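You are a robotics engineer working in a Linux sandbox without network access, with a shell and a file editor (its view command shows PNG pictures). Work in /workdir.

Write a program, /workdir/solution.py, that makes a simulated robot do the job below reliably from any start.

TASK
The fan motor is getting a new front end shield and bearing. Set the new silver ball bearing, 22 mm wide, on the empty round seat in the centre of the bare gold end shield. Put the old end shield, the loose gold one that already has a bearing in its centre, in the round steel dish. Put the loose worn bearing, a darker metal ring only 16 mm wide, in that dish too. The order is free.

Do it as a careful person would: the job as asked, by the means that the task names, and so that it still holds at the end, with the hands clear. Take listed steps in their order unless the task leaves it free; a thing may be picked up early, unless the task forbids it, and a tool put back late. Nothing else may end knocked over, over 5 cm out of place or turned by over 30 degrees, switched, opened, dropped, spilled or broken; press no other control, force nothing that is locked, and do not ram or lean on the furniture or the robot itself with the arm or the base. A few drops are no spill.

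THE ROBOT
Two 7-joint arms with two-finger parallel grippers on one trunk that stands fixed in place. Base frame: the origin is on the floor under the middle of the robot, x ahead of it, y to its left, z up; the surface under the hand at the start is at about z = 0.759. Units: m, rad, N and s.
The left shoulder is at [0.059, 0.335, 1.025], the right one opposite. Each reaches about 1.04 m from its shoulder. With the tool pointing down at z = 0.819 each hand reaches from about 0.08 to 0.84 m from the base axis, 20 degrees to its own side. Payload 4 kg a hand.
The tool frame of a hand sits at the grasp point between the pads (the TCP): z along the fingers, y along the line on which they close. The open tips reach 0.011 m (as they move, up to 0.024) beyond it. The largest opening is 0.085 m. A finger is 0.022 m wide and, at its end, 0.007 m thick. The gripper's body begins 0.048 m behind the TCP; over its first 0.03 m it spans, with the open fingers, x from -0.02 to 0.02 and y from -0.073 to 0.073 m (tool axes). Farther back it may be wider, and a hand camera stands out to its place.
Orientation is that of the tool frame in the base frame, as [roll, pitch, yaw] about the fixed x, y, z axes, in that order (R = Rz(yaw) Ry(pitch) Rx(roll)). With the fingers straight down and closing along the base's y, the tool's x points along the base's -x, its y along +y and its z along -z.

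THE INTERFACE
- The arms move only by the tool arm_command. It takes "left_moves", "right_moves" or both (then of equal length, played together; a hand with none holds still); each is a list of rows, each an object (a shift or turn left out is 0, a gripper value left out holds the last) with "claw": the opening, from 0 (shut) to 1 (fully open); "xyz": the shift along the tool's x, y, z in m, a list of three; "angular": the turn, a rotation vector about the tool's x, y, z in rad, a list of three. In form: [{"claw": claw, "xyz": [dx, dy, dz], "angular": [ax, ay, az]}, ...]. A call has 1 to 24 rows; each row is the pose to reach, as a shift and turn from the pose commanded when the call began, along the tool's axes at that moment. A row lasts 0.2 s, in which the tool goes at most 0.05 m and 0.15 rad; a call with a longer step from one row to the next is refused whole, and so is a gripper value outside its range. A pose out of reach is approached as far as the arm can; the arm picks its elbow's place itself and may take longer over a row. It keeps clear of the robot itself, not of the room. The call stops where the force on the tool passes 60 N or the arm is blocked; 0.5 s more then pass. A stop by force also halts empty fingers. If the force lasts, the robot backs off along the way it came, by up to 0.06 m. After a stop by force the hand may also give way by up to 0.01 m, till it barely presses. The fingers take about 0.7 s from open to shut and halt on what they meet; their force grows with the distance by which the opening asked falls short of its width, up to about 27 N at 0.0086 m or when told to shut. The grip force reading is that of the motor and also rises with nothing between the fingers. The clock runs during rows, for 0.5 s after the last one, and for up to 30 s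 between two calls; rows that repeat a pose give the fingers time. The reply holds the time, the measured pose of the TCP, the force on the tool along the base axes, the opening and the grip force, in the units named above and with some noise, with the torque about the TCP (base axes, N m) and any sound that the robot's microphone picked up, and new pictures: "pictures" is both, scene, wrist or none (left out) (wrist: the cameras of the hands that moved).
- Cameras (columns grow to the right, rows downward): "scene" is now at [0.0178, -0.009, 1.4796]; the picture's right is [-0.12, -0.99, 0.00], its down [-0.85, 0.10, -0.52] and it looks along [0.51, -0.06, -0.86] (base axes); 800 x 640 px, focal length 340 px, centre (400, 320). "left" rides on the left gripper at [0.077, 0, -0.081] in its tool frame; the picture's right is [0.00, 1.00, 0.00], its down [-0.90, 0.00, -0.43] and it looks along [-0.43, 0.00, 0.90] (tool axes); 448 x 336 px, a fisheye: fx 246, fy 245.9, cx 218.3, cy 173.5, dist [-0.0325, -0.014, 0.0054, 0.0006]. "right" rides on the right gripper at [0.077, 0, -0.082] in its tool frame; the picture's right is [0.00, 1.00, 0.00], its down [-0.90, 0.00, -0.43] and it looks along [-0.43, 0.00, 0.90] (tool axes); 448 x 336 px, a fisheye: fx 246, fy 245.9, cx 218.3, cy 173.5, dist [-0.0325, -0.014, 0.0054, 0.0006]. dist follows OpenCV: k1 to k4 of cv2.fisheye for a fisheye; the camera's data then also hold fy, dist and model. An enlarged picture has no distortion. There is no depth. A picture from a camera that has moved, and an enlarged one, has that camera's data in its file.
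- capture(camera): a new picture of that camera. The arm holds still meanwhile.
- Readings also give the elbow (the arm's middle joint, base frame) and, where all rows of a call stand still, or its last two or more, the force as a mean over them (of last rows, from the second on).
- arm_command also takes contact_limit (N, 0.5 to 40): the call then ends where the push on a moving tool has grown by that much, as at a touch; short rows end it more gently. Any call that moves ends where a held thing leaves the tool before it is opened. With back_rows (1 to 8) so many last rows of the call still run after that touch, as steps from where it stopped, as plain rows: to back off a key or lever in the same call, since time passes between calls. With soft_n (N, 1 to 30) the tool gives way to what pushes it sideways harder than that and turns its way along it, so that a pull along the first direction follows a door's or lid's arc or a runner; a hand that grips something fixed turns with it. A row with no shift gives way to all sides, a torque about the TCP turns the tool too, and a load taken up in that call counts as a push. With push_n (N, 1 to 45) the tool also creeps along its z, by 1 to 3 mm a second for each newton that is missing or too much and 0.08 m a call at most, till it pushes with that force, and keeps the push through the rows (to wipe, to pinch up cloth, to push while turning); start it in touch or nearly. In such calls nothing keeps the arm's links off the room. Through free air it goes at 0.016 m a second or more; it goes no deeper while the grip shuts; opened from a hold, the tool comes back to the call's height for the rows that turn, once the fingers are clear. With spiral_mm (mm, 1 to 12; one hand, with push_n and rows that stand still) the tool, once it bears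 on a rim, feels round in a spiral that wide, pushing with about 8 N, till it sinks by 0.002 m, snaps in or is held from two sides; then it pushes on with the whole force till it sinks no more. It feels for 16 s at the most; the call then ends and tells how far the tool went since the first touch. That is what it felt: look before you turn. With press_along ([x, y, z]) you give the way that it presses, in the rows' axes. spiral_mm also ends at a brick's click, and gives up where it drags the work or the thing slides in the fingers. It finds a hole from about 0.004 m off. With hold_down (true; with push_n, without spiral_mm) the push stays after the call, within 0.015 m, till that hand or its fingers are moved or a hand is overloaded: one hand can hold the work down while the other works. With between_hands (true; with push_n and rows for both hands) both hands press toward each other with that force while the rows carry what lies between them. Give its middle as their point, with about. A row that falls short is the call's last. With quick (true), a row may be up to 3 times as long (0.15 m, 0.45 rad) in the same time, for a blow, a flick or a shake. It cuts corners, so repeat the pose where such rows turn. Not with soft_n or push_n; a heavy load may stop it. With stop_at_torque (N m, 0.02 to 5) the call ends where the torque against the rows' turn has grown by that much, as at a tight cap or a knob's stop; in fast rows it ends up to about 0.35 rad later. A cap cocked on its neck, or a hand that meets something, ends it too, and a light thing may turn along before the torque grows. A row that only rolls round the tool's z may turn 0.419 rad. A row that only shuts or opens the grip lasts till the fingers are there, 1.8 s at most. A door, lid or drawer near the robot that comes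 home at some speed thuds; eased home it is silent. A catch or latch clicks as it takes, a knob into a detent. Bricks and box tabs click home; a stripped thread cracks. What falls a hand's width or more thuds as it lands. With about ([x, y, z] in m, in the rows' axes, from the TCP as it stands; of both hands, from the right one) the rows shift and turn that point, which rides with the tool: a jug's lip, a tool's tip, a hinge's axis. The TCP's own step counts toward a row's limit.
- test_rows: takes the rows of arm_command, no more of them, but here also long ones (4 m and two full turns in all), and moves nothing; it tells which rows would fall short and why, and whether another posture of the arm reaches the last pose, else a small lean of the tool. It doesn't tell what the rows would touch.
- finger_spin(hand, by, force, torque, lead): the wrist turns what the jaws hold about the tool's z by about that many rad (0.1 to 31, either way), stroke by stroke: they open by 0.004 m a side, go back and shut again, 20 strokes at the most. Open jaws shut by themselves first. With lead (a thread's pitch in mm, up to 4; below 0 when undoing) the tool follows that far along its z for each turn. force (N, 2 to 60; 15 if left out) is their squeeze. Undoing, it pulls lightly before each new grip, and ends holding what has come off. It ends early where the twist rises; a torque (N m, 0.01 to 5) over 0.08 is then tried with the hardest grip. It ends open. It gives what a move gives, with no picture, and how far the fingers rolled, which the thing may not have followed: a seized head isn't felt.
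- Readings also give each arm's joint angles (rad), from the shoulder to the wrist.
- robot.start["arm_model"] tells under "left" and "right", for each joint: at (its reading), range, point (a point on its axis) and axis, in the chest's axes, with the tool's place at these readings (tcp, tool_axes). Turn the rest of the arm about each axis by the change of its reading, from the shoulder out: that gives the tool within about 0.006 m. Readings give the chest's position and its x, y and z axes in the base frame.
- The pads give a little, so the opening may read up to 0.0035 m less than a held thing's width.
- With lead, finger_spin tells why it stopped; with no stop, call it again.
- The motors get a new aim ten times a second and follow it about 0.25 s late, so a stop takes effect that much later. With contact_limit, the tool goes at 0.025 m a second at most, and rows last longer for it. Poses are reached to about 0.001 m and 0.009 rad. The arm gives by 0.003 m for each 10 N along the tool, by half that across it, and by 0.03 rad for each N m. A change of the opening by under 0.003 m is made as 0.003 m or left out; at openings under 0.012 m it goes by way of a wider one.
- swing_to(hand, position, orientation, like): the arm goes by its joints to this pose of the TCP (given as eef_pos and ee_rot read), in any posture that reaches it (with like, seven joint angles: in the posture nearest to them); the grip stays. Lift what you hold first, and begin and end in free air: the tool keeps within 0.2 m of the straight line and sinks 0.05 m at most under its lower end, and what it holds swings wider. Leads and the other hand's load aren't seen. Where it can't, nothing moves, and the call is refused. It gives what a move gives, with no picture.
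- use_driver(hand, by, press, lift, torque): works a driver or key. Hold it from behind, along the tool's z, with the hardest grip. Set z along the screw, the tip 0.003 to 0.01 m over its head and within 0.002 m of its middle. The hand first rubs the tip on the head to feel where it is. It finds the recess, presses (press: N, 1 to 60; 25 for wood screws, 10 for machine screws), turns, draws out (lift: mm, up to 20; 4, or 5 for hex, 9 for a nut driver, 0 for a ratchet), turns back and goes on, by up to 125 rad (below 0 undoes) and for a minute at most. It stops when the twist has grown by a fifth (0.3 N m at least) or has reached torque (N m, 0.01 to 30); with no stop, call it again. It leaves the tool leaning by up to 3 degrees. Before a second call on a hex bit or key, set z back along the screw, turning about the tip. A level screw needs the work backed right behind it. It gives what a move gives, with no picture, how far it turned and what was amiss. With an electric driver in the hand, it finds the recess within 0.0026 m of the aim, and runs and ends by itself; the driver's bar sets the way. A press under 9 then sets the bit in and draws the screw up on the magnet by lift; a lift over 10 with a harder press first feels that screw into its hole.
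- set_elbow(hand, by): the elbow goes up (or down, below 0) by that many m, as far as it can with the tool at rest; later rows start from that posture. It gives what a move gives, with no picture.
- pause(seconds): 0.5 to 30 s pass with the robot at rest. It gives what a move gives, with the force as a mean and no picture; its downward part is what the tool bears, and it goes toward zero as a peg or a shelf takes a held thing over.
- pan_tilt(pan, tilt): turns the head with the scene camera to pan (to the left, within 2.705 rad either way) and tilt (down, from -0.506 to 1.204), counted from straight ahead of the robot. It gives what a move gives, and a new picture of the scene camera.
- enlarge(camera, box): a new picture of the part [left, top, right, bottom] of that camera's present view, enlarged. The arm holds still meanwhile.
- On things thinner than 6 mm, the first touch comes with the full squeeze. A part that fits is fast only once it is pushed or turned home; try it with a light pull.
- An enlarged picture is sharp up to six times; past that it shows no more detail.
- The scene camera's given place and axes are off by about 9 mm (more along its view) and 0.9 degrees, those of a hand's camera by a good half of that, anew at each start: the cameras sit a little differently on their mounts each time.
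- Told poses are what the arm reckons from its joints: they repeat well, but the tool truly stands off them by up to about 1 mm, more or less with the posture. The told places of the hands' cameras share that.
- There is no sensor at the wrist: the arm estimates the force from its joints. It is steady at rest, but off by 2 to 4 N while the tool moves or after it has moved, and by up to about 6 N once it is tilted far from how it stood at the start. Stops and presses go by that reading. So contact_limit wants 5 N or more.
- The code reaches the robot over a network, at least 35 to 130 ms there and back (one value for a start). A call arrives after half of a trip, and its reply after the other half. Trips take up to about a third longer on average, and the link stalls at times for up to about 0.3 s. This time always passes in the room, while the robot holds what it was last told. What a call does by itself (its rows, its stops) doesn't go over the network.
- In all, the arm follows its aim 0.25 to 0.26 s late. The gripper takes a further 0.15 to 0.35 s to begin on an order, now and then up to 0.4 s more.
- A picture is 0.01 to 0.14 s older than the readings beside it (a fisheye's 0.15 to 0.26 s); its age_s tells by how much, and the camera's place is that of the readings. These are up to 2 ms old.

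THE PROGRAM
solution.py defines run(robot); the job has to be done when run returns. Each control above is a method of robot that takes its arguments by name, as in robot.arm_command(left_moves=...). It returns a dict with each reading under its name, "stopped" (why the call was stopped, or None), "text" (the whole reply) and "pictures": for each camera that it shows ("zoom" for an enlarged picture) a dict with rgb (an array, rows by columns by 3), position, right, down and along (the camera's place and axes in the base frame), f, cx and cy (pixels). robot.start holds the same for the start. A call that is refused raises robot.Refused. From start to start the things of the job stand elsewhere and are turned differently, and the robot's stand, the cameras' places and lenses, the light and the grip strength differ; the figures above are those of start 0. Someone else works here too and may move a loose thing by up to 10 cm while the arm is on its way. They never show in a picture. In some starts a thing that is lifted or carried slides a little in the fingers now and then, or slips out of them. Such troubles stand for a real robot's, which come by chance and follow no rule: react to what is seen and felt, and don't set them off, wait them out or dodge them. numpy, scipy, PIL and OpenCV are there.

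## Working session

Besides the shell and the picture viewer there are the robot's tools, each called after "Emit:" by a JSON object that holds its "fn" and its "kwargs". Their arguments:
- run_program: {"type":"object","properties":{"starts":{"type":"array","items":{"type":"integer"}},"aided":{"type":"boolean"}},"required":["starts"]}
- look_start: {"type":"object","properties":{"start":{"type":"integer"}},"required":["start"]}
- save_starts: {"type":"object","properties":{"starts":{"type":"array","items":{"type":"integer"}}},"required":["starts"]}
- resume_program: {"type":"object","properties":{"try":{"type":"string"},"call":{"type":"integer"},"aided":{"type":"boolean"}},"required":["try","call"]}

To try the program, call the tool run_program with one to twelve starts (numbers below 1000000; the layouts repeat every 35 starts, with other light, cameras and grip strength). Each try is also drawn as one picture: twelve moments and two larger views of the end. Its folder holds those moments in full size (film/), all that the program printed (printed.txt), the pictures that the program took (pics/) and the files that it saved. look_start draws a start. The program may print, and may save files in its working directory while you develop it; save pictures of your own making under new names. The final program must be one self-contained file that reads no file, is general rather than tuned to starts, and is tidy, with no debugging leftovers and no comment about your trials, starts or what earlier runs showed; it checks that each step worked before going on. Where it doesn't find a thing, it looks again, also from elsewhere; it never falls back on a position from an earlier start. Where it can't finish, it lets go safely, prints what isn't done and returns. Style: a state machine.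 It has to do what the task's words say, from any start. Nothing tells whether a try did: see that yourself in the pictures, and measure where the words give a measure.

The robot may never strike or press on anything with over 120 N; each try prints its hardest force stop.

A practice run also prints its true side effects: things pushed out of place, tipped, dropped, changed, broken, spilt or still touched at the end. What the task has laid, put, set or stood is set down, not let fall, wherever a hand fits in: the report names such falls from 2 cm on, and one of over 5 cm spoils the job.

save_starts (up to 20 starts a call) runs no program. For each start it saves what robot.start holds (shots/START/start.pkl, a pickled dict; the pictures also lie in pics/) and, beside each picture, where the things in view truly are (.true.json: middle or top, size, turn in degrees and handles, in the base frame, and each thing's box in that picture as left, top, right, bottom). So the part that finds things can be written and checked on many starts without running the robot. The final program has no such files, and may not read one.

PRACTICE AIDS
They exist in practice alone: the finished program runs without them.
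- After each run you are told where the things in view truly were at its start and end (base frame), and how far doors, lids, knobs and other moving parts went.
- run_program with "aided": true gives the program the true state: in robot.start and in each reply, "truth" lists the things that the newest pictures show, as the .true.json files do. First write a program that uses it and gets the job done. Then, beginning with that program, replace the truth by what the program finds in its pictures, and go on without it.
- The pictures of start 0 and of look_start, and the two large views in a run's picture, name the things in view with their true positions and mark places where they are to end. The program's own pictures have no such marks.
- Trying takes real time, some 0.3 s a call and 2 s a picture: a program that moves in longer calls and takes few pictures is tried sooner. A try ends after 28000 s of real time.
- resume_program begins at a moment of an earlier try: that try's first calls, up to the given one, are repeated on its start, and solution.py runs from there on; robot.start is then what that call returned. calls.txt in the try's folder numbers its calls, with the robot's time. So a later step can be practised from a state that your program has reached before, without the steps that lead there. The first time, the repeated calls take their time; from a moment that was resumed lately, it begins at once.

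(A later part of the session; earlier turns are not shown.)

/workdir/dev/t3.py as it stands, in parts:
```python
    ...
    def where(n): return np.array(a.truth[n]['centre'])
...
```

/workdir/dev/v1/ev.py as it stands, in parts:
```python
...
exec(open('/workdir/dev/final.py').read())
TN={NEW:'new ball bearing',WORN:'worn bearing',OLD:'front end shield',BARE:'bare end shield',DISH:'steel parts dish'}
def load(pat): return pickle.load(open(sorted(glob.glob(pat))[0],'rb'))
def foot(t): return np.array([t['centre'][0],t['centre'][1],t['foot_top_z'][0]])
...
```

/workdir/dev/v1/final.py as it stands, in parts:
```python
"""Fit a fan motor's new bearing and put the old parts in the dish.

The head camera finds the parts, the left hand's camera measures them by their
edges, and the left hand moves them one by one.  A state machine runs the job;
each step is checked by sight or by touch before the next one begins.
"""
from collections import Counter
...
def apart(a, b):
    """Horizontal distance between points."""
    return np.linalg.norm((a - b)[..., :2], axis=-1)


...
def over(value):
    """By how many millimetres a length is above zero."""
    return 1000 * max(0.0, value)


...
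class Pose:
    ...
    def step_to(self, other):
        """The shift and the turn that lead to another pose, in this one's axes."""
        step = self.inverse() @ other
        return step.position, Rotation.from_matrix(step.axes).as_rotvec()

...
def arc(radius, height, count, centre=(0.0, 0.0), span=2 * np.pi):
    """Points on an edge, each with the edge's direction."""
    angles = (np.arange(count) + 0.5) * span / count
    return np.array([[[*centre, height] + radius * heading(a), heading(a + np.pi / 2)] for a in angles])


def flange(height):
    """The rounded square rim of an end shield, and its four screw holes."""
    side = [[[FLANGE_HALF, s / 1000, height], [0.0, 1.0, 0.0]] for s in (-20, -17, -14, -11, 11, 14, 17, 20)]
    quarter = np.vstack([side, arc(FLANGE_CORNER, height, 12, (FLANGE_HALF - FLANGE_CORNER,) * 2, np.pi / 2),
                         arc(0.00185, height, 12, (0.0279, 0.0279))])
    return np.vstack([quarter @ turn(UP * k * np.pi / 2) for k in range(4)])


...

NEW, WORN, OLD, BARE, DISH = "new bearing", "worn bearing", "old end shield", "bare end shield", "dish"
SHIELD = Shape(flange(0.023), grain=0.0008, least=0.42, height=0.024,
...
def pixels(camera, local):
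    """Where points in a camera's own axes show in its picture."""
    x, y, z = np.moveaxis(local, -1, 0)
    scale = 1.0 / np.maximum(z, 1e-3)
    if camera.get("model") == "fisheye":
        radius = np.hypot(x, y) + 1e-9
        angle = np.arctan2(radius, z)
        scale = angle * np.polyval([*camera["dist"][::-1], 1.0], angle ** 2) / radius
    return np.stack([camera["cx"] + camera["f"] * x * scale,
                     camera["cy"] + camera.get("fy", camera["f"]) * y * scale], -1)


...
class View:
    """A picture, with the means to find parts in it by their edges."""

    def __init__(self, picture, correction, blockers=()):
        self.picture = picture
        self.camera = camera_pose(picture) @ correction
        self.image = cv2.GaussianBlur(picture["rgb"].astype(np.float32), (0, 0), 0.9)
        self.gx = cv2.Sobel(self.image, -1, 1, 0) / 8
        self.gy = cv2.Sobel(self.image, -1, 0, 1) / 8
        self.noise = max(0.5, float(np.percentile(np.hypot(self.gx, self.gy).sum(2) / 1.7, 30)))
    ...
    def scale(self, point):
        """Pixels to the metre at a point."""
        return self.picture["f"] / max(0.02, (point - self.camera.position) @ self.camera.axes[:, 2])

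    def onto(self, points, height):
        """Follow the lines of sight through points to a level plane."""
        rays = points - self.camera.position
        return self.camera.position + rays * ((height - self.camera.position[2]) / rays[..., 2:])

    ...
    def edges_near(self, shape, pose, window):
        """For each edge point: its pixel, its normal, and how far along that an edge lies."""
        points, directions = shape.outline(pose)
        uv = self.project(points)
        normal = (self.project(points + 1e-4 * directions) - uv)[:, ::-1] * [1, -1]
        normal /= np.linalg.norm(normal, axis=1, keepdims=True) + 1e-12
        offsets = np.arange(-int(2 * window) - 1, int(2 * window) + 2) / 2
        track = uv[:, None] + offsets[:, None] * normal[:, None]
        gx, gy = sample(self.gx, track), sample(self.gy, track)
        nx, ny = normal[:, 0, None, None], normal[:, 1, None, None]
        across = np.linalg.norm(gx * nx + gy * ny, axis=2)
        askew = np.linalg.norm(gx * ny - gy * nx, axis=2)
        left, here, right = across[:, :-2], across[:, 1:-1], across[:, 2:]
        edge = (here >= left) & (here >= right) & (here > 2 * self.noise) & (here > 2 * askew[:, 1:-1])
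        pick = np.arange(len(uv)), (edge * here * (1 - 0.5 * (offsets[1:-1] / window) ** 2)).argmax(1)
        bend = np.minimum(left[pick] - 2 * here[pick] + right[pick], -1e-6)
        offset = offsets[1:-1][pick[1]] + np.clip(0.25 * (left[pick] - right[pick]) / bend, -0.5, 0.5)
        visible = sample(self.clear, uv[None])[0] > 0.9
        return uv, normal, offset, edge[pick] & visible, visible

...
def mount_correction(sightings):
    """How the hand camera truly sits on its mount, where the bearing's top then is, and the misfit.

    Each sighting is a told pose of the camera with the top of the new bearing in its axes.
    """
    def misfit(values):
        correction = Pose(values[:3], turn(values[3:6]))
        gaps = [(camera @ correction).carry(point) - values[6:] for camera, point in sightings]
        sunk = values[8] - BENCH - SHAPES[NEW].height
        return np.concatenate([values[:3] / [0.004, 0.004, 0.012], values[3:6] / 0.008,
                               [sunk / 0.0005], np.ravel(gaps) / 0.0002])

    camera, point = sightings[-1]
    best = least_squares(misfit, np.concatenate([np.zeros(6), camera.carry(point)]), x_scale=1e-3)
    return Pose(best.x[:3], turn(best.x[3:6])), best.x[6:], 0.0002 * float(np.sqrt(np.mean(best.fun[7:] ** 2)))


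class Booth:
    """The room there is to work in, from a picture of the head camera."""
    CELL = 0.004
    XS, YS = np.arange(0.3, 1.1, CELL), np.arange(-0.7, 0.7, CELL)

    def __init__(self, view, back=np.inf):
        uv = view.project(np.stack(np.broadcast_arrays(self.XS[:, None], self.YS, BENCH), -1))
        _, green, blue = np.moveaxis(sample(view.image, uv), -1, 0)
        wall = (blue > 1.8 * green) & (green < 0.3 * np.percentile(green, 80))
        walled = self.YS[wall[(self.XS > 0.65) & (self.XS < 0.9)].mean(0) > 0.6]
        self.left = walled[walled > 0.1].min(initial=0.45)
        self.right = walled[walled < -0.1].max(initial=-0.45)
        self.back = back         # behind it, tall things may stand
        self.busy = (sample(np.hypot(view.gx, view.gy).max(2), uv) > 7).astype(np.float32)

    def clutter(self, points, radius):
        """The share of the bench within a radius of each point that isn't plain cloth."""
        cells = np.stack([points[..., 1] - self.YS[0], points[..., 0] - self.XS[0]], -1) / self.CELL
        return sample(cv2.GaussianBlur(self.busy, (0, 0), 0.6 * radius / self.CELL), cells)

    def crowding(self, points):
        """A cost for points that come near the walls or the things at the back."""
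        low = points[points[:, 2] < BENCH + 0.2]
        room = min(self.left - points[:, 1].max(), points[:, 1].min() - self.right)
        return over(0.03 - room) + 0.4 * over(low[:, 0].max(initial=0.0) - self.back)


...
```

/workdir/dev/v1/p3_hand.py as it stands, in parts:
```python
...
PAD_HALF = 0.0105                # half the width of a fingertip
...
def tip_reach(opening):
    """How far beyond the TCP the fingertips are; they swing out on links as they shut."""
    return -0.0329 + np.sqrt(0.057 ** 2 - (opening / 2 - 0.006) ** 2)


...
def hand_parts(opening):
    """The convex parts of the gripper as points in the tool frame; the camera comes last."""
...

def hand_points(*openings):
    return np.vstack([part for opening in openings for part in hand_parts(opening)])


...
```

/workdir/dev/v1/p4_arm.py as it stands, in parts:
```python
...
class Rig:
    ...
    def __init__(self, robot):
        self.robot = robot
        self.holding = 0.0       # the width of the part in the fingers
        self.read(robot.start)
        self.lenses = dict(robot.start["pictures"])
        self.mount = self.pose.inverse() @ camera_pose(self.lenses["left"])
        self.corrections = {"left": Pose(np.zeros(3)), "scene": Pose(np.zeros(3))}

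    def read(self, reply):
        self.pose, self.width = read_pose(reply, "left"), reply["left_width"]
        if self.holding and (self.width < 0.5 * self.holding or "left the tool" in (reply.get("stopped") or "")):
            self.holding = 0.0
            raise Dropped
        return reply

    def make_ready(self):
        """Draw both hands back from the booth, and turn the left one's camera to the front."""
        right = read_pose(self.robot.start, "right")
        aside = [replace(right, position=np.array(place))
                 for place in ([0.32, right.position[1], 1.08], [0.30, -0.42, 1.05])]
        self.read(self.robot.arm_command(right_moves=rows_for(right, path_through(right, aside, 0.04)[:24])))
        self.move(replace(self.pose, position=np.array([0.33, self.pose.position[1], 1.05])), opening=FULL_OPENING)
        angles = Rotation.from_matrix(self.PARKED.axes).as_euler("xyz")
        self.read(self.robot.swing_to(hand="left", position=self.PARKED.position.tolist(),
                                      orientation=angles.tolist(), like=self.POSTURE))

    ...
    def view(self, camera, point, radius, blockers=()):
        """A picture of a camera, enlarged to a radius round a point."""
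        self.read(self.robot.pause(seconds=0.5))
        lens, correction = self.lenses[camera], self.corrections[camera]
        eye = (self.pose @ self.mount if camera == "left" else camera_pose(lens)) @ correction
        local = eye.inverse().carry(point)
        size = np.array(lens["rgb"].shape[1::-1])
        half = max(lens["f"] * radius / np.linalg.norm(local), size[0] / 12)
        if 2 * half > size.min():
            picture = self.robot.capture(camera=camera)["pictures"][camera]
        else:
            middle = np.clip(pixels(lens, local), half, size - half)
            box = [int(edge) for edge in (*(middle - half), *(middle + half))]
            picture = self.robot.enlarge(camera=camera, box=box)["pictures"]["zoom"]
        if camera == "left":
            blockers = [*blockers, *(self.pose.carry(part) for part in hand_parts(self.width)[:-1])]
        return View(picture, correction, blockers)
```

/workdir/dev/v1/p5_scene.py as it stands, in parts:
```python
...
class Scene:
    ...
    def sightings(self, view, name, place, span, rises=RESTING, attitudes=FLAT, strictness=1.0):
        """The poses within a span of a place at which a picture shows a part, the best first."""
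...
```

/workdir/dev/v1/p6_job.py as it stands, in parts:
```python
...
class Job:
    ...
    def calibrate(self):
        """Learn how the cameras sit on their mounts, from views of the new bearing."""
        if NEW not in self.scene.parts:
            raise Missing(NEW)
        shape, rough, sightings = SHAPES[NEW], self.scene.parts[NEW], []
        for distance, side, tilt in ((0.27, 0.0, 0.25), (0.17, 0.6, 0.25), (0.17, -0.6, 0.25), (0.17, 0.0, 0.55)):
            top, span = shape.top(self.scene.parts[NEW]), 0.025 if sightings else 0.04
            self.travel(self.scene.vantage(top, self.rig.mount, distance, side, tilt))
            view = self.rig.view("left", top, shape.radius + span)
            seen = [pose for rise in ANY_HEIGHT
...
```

```bash
cd /workdir; cat > dev/p1_head.py <<'E'
"""Fit a fan motor's new bearing and put the old parts in the dish.

The head camera finds the parts, the left hand's camera measures them by their
edges, and the left hand moves them one by one.  A state machine runs the job;
each step is checked by sight or by touch before the next one begins.
"""
from collections import Counter
from dataclasses import dataclass, field, replace
from enum import Enum, auto
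from functools import lru_cache
from itertools import product

import cv2
import numpy as np
from scipy.optimize import least_squares
from scipy.spatial.transform import Rotation

BENCH = 0.760                    # height of the cloth that the parts lie on
SEAT_HEIGHT = 0.0072             # of the seat, over the foot of an end shield
DISH_FLOOR = 0.014               # of the dish's floor, over its foot
UP = np.array([0.0, 0.0, 1.0])


# ------------------------------------------------------------------ geometry

def turn(vector):
    return Rotation.from_rotvec(vector).as_matrix()


def heading(angle):
    return np.array([np.cos(angle), np.sin(angle), 0.0])


def azimuth_of(vector):
    return np.arctan2(vector[1], vector[0])


def wrap(angle):
    return (angle + np.pi) % (2 * np.pi) - np.pi


def apart(a, b):
    """Horizontal distance between points."""
    return np.linalg.norm((a - b)[..., :2], axis=-1)


def at_height(point, height):
    return np.array([point[0], point[1], height])


def over(value):
    """By how many millimetres a length is above zero."""
    return 1000 * max(0.0, value)


@dataclass
class Pose:
    position: np.ndarray
    axes: np.ndarray = field(default_factory=lambda: np.eye(3))

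    def __matmul__(self, other):
        return replace(other, position=self.carry(other.position), axes=self.axes @ other.axes)

    def inverse(self):
        return Pose(-self.axes.T @ self.position, self.axes.T)

    def carry(self, points):
        return points @ self.axes.T + self.position

    def shifted(self, shift):
        return replace(self, position=self.position + shift)

    def raised_to(self, height):
        return replace(self, position=at_height(self.position, height))

    def step_to(self, other):
        """The shift and the turn that lead to another pose, in this one's axes."""
        step = self.inverse() @ other
        return step.position, Rotation.from_matrix(step.axes).as_rotvec()

    @property
    def slant(self):
        return float(np.arccos(np.clip(self.axes[2, 2], -1.0, 1.0)))

    @property
    def yaw(self):
        return azimuth_of(self.axes[:, 0])


def upright(position, yaw):
    return Pose(position, np.column_stack([heading(yaw), heading(yaw + np.pi / 2), UP]))


# ----------------------------------------------------------------- the parts

FLANGE_HALF, FLANGE_CORNER = 0.0362, 0.015


def arc(radius, height, count, centre=(0.0, 0.0), start=0.0, span=2 * np.pi):
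    """Points on an edge, each with the edge's direction."""
    angles = start + (np.arange(count) + 0.5) * span / count
    return np.array([[[*centre, height] + radius * heading(a), heading(a + np.pi / 2)] for a in angles])


def rings(height, *radii):
    return np.vstack([arc(radius, height, 40) for radius in radii])


def fourfold(*edges):
    return np.vstack([np.vstack(edges) @ turn(UP * k * np.pi / 2) for k in range(4)])


def flange(height):
    """The rounded square rim of an end shield, and its four screw holes."""
    side = [[[FLANGE_HALF, s / 1000, height], [0.0, 1.0, 0.0]] for s in (-20, -17, -14, -11, 11, 14, 17, 20)]
    corner = arc(FLANGE_CORNER, height, 12, (FLANGE_HALF - FLANGE_CORNER,) * 2, span=np.pi / 2)
    return fourfold(side, corner, arc(0.00185, height, 12, (0.0279, 0.0279)))


def dome():
    """The slots and holes in the back of an end shield."""
    slot = [arc(radius, height, 7, start=-0.25, span=0.5) for radius, height in ((0.0229, 0.023), (0.0279, 0.022))]
    return np.vstack([fourfold(*slot, arc(0.0014, 0.0227, 6, (0.0182, 0.0182))), arc(0.0039, 0.022, 16)])


@dataclass(frozen=True, eq=False)
class Shape:
    """A round thing with one of its faces up."""
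    edges: np.ndarray            # by which it is known in a picture
    grain: float                 # the size of the detail by which it is searched for
    height: float
    girth: tuple                 # outer radius at the foot and at the top
    bore: tuple = (-1.0, -1.0)   # inner radius likewise, of a hollow thing
    floor: tuple = ((0.0,), (0.0,))  # radii inside it, and the heights of its floor there
    depths: tuple = ()           # under its top, to which the fingers may take it
    square: bool = False

    @property
    def radius(self):
        return float(np.hypot(*self.edges[:, 0, :2].T).max())


@dataclass
class Part(Pose):
    """A thing at a pose, with the origin in the middle of its foot."""
    shape: Shape = None
    quality: float = 0.0         # the share of its edges that showed in a picture

    @classmethod
    def under(cls, shape, top, axes):
        return cls(top - axes[:, 2] * shape.height, axes, shape)

    @property
    def top(self):
        return self.carry(UP * self.shape.height)

    def outline(self):
        """Its edge points and their directions."""
        return self.carry(self.shape.edges[:, 0]), self.shape.edges[:, 1] @ self.axes.T

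    def hull(self):
        return self.carry(np.vstack([self.shape.edges[::2, 0], arc(self.shape.girth[0], 0.0, 24)[:, 0]]))

    def clearance(self, points):
        """How far the nearest of some points is from its wall; below 0 inside that."""
        shape, local = self.shape, self.inverse().carry(points)
        radius, z = np.hypot(local[:, 0], local[:, 1]), local[:, 2]
        outside = radius - np.interp(z, (0.0, shape.height), shape.girth)
        if shape.square:
            beyond = np.maximum(abs(local[:, :2]) - (FLANGE_HALF - FLANGE_CORNER), 0.0)
            outside = np.hypot(*beyond.T) - FLANGE_CORNER
        inside = np.interp(z, (0.0, shape.height), shape.bore) - radius
        return float(np.maximum(np.maximum(outside, inside), z - shape.height).min())

    def ground(self, points):
        """The height of its floor under each point that is inside it, else the bench's."""
        radius = apart(points, self.position)
        return np.where(radius < self.shape.bore[0], self.position[2] + np.interp(radius, *self.shape.floor), BENCH)


STEEL_DISH = Shape(np.vstack([arc(0.0743, 0.042, 120), arc(0.0627, DISH_FLOOR, 60)]), grain=0.0018, height=0.042,
                   girth=(0.066, 0.077), bore=(0.057, 0.071), floor=((0.0,), (DISH_FLOOR,)))
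SHIELD = Shape(flange(0.023), grain=0.0008, height=0.024, girth=(0.035, 0.035), bore=(0.032, 0.032), square=True,
               floor=((0.003, 0.004, 0.016, 0.017), (SEAT_HEIGHT, 0.0082, 0.0082, 0.003)), depths=(0.013, 0.009))
SHIELD_BACK = Shape(np.vstack([flange(0.001), dome()]), grain=0.0008, height=0.024, girth=(0.035, 0.035),
                    square=True, depths=(0.018, 0.014))
BEARING = Shape(rings(0.007, 0.00392, 0.0058, 0.00911, 0.01065), grain=0.0004, height=0.007,
                girth=(0.011, 0.011), depths=(0.0045, 0.0037, 0.003, 0.0023))
BEARING_BACK = replace(BEARING, edges=np.vstack([rings(0.007, 0.00392, 0.00915), rings(0.006, 0.011)]))
RING = Shape(np.vstack([arc(0.00395, 0.006, 30), arc(0.00795, 0.006, 60)]), grain=0.0004, height=0.006,
             girth=(0.008, 0.008), depths=(0.0042, 0.0035, 0.0028, 0.0021))

NEW, WORN, OLD, BARE, DISH = "new bearing", "worn bearing", "old end shield", "bare end shield", "dish"
FACES = {DISH: (STEEL_DISH,), OLD: (SHIELD, SHIELD_BACK), BARE: (SHIELD,), NEW: (BEARING, BEARING_BACK), WORN: (RING,)}
DESTINATION = {WORN: DISH, OLD: DISH, NEW: BARE}


E
cat > dev/p2_vision.py <<'E'
# -------------------------------------------------------------------- vision

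FLAT = (np.eye(3),)
SEEN = 0.6                       # the share of a part's edges that has to show in a close view
WELL_SEEN = 0.78                 # and the share with which no other pose has to be tried


def pixels(camera, local):
    """Where points in a camera's own axes show in its picture."""
    x, y, z = np.moveaxis(local, -1, 0)
    scale = 1.0 / np.maximum(z, 1e-3)
    if camera.get("model") == "fisheye":
        radius = np.hypot(x, y) + 1e-9
        angle = np.arctan2(radius, z)
        scale = angle * np.polyval([*camera["dist"][::-1], 1.0], angle ** 2) / radius
    return np.stack([camera["cx"] + camera["f"] * x * scale,
                     camera["cy"] + camera.get("fy", camera["f"]) * y * scale], -1)


def camera_pose(picture):
    axes = np.column_stack([picture["right"], picture["down"], picture["along"]])
    return Pose(np.array(picture["position"], float), Rotation.from_matrix(axes).as_matrix())


def sample(image, uv):
    uv = uv.astype(np.float32)
    return cv2.remap(image, uv[..., 0], uv[..., 1], cv2.INTER_LINEAR)


def best_first(parts):
    return sorted(parts, key=lambda part: -part.quality)


class View:
    """A picture, with the means to find parts in it by their edges."""

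    def __init__(self, picture, correction, blockers=(), exact=False):
        self.picture = picture
        self.camera = camera_pose(picture) @ correction
        self.exact = exact       # whether the camera's place is known well
        self.image = cv2.GaussianBlur(picture["rgb"].astype(np.float32), (0, 0), 0.9)
        self.gx = cv2.Sobel(self.image, -1, 1, 0) / 8
        self.gy = cv2.Sobel(self.image, -1, 0, 1) / 8
        self.noise = max(0.5, float(np.percentile(np.hypot(self.gx, self.gy).sum(2) / 1.7, 30)))
        self.clear = np.zeros(self.image.shape[:2], np.float32)
        self.clear[3:-3, 3:-3] = 1.0
        for corners in blockers:
            hull = cv2.convexHull(np.clip(self.project(corners), -2e4, 2e4).astype(np.int32))
            cv2.fillConvexPoly(self.clear, hull, 0.0)

    def project(self, points):
        return pixels(self.picture, (points - self.camera.position) @ self.camera.axes)

    def scale(self, point):
        """Pixels to the metre at a point."""
        return self.picture["f"] / max(0.02, (point - self.camera.position) @ self.camera.axes[:, 2])

    def onto(self, points, height):
        """Follow the lines of sight through points to a level plane."""
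        rays = points - self.camera.position
        return self.camera.position + rays * ((height - self.camera.position[2]) / rays[..., 2:])

    def edge_field(self, grid, step):
        """The edges in a plan view: the cosine and the sine of twice their direction."""
        uv = self.project(grid)
        plan = sample(cv2.GaussianBlur(self.image, (0, 0), 0.3 * step * self.scale(grid.mean((0, 1)))), uv)
        gx, gy = cv2.Sobel(plan, -1, 1, 0), cv2.Sobel(plan, -1, 0, 1)
        lines = cv2.Canny(gx.astype(np.int16), gy.astype(np.int16), 15, 40, L2gradient=True) / np.float32(255)
        weight = lines * cv2.erode(sample(self.clear, uv), np.ones((5, 5))) / ((gx * gx + gy * gy).sum(2) + 1)
        return [2.5 * cv2.GaussianBlur(part.sum(2) * weight, (0, 0), 1.0) for part in (gy * gy - gx * gx, -2 * gx * gy)]

    def propose(self, shape, top, span, attitudes, count):
        """The poses, with the top near a point, at which the picture's edges run most like the shape's."""
        step, rim = shape.grain, int(1.2 * shape.radius / shape.grain)
        ticks = np.arange(-int(span / step) - rim, int(span / step) + rim + 1) * step
        grid = np.stack(np.broadcast_arrays(top[0] + ticks, top[1] + ticks[:, None], top[2]), -1)
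        cosine, sine = self.edge_field(grid, step)
        scores = []
        for axes in attitudes:
            points, directions = Part.under(shape, top, axes).outline()
            flat = self.onto(points, top[2])
            along = (self.onto(points + 1e-4 * directions, top[2]) - flat) @ [1, 1j, 0]
            cells = np.clip(np.round((flat - top)[:, :2] / step).astype(int) + rim, 0, 2 * rim)
            kernel = np.zeros((2 * rim + 1,) * 2, complex)
            np.add.at(kernel, (cells[:, 1], cells[:, 0]), (along / abs(along)) ** 2 / len(cells))
            score = cv2.filter2D(cosine, -1, kernel.real) + cv2.filter2D(sine, -1, kernel.imag)
            scores.append(score[rim:-rim, rim:-rim])
        best, which = np.max(scores, 0), np.argmax(scores, 0)
        parts = []
        while len(parts) < count and best.max() > 0.12:
            row, column = np.unravel_index(best.argmax(), best.shape)
            parts.append(Part.under(shape, grid[row + rim, column + rim], attitudes[which[row, column]]))
            cv2.circle(best, (int(column), int(row)), rim // 2, -1.0, -1)
        return parts

    def edges_near(self, part, window):
        """For each edge point: its pixel, its normal, and how far along that an edge lies."""
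        points, directions = part.outline()
        uv = self.project(points)
        normal = (self.project(points + 1e-4 * directions) - uv)[:, ::-1] * [1, -1]
        normal /= np.linalg.norm(normal, axis=1, keepdims=True) + 1e-12
        offsets = np.arange(-int(2 * window) - 1, int(2 * window) + 2) / 2
        track = uv[:, None] + offsets[:, None] * normal[:, None]
        gx, gy = sample(self.gx, track), sample(self.gy, track)
        nx, ny = normal[:, 0, None, None], normal[:, 1, None, None]
        across = np.linalg.norm(gx * nx + gy * ny, axis=2)
        askew = np.linalg.norm(gx * ny - gy * nx, axis=2)
        left, here, right = across[:, :-2], across[:, 1:-1], across[:, 2:]
        edge = (here >= left) & (here >= right) & (here > 2 * self.noise) & (here > 2 * askew[:, 1:-1])
        pick = np.arange(len(uv)), (edge * here * (1 - 0.5 * (offsets[1:-1] / window) ** 2)).argmax(1)
        bend = np.minimum(left[pick] - 2 * here[pick] + right[pick], -1e-6)
        offset = offsets[1:-1][pick[1]] + np.clip(0.25 * (left[pick] - right[pick]) / bend, -0.5, 0.5)
        visible = sample(self.clear, uv[None])[0] > 0.9
        return uv, normal, offset, edge[pick] & visible, visible

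    def fit(self, start, slack):
        """Draw a part onto the edges; slack is the leeway of its height and of its slant."""
        shape, change = start.shape, np.zeros(6)
        tolerance = max(0.9, 0.5 * shape.grain * self.scale(start.position))
        stiffness = 1.0 / np.array([0.1, 0.1, slack[0], slack[1], slack[1], 1.0 if shape.square else 1e-3])

        def posed(values):
            return Part.under(shape, start.top + values[:3], start.axes @ turn(values[3:]))

        for width in (5, 4, 3, 2, 2, 1.5, 1, 1):
            uv, normal, offset, found, _ = self.edges_near(posed(change), width * tolerance)
            slopes = np.column_stack([((self.project(posed(change + step).outline()[0]) - uv) * normal).sum(1) / 1e-5
                                      for step in np.eye(6) * 1e-5])
            step = np.zeros(6)
            for _ in range(4):
                weight = found / (tolerance ** 2 + ((offset - slopes @ step) * 4 / width) ** 2)
                step = np.linalg.solve((slopes.T * weight) @ slopes + np.diag(stiffness ** 2),
                                       (slopes.T * weight) @ offset - stiffness ** 2 * change)
            change += step
        _, _, offset, found, visible = self.edges_near(posed(change), 1.5 * tolerance)
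        quality = (found & (abs(offset) < tolerance)).sum() / max(visible.sum(), 0.5 * len(visible))
        return replace(posed(change), quality=quality)

    def find(self, shape, top, span, attitudes=FLAT, slack=(0.005, 0.05), count=1):
        """Parts of a shape with their top near a point, the best first."""
        if shape.square:
            attitudes = [axes @ turn(UP * a) for axes in attitudes for a in np.arange(15) * np.pi / 30]
        return best_first(self.fit(guess, slack) for guess in self.propose(shape, top, span, attitudes, count))

    def find_leaning(self, shape, place, span, slant):
        """Parts of a shape that lean by about an angle, any way that shows their face."""
        top = place + UP * (shape.girth[0] * np.sin(slant) + shape.height * np.cos(slant))
        sight = (self.camera.position - top) / np.linalg.norm(self.camera.position - top)
        ways = np.linspace(0, 2 * np.pi, int(6 + 20 * np.sin(slant)), endpoint=False)
        attitudes = [axes for axes in (turn(slant * heading(way)) for way in ways) if axes[:, 2] @ sight > 0.25]
        if not attitudes:
            return []
        coarse = replace(shape, grain=max(shape.grain, shape.radius / 25))
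        return [self.fit(replace(part, shape=shape), (0.01, 0.1))
                for part in self.find(coarse, top, span, attitudes, (0.015, 0.2), count=2)]

    def shows(self, shape, top):
        return any(part.quality > 0.55 for part in self.find(shape, top, 0.005))


def mount_correction(sightings):
    """How the hand camera truly sits on its mount, where the bearing's top then is, and the misfit.

    Each sighting is a told pose of the camera with the top of the new bearing in its axes.
    """
    def misfit(values):
        correction = Pose(values[:3], turn(values[3:6]))
        gaps = [(camera @ correction).carry(point) - values[6:] for camera, point in sightings]
        sunk = values[8] - BENCH - BEARING.height
        return np.concatenate([values[:3] / [0.004, 0.004, 0.012], values[3:6] / 0.008,
                               [sunk / 0.0005], np.ravel(gaps) / 0.0002])

    camera, point = sightings[-1]
    best = least_squares(misfit, np.concatenate([np.zeros(6), camera.carry(point)]), x_scale=1e-3)
    return Pose(best.x[:3], turn(best.x[3:6])), best.x[6:], 0.0002 * float(np.sqrt(np.mean(best.fun[7:] ** 2)))


class Booth:
    """The room there is to work in, from a picture of the head camera."""
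    CELL = 0.004
    XS, YS = np.arange(0.3, 1.1, CELL), np.arange(-0.7, 0.7, CELL)

    def __init__(self, view, back):
        uv = view.project(np.stack(np.broadcast_arrays(self.XS[:, None], self.YS, BENCH), -1))
        _, green, blue = np.moveaxis(sample(view.image, uv), -1, 0)
        wall = (blue > 1.8 * green) & (green < 0.3 * np.percentile(green, 80))
        walled = self.YS[wall[(self.XS > 0.65) & (self.XS < 0.9)].mean(0) > 0.6]
        self.left = walled[walled > 0.1].min(initial=0.45)
        self.right = walled[walled < -0.1].max(initial=-0.45)
        self.back = back         # behind it, tall things may stand
        self.busy = (sample(np.hypot(view.gx, view.gy).max(2), uv) > 7).astype(np.float32)

    def across(self, share):
        return self.left + share * (self.right - self.left)

    def clutter(self, points, radius):
        """The share of the bench within a radius of each point that isn't plain cloth."""
        cells = np.stack([points[..., 1] - self.YS[0], points[..., 0] - self.XS[0]], -1) / self.CELL
        return sample(cv2.GaussianBlur(self.busy, (0, 0), 0.6 * radius / self.CELL), cells)

    def crowding(self, points):
        """A cost for points that come near the walls or the things at the back."""
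        low = points[points[:, 2] < BENCH + 0.2]
        room = min(self.left - points[:, 1].max(), points[:, 1].min() - self.right)
        return over(0.03 - room) + 0.4 * over(low[:, 0].max(initial=0.0) - self.back)


E
python3 - <<'E'
s=open('/workdir/dev/p3_hand.py').read().lstrip('\n')
s=s.replace('''def hand_points(*openings):
    return np.vstack([part for opening in openings for part in hand_parts(opening)])
''','''@lru_cache(maxsize=None)
def hand_points(opening):
    return np.vstack(hand_parts(opening))


def fingertips(width, opening):
    """Points on the ends of the fingers as they go from an opening to a width."""
    return np.array([[x, side * y, tip_reach(width)] for x in (-PAD_HALF, 0.0, PAD_HALF) for side in (-1, 1)
                     for y in np.linspace(width / 2, opening / 2 + 0.0075, 3)])
''')
open('/workdir/dev/p3_hand.py','w').write(s.rstrip('\n')+'\n\n\n')
s=open('/workdir/dev/p4_arm.py').read().lstrip('\n')
s=s.replace('''        self.corrections = {"left": Pose(np.zeros(3)), "scene": Pose(np.zeros(3))}
''','''        self.corrections = {"left": Pose(np.zeros(3)), "scene": Pose(np.zeros(3))}
        self.calibrated = False
''')
s=s.replace('''        return View(picture, correction, blockers)''','''        return View(picture, correction, blockers, exact=camera == "left" and self.calibrated)''')
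open('/workdir/dev/p4_arm.py','w').write(s.rstrip('\n')+'\n\n\n')
E
tail -5 dev/p4_arm.py; head -3 dev/p5_scene.py
```

```text
        if camera == "left":
            blockers = [*blockers, *(self.pose.carry(part) for part in hand_parts(self.width)[:-1])]
        return View(picture, correction, blockers, exact=camera == "left" and self.calibrated)




# ------------------------------------------- what is known, and plans from it
```

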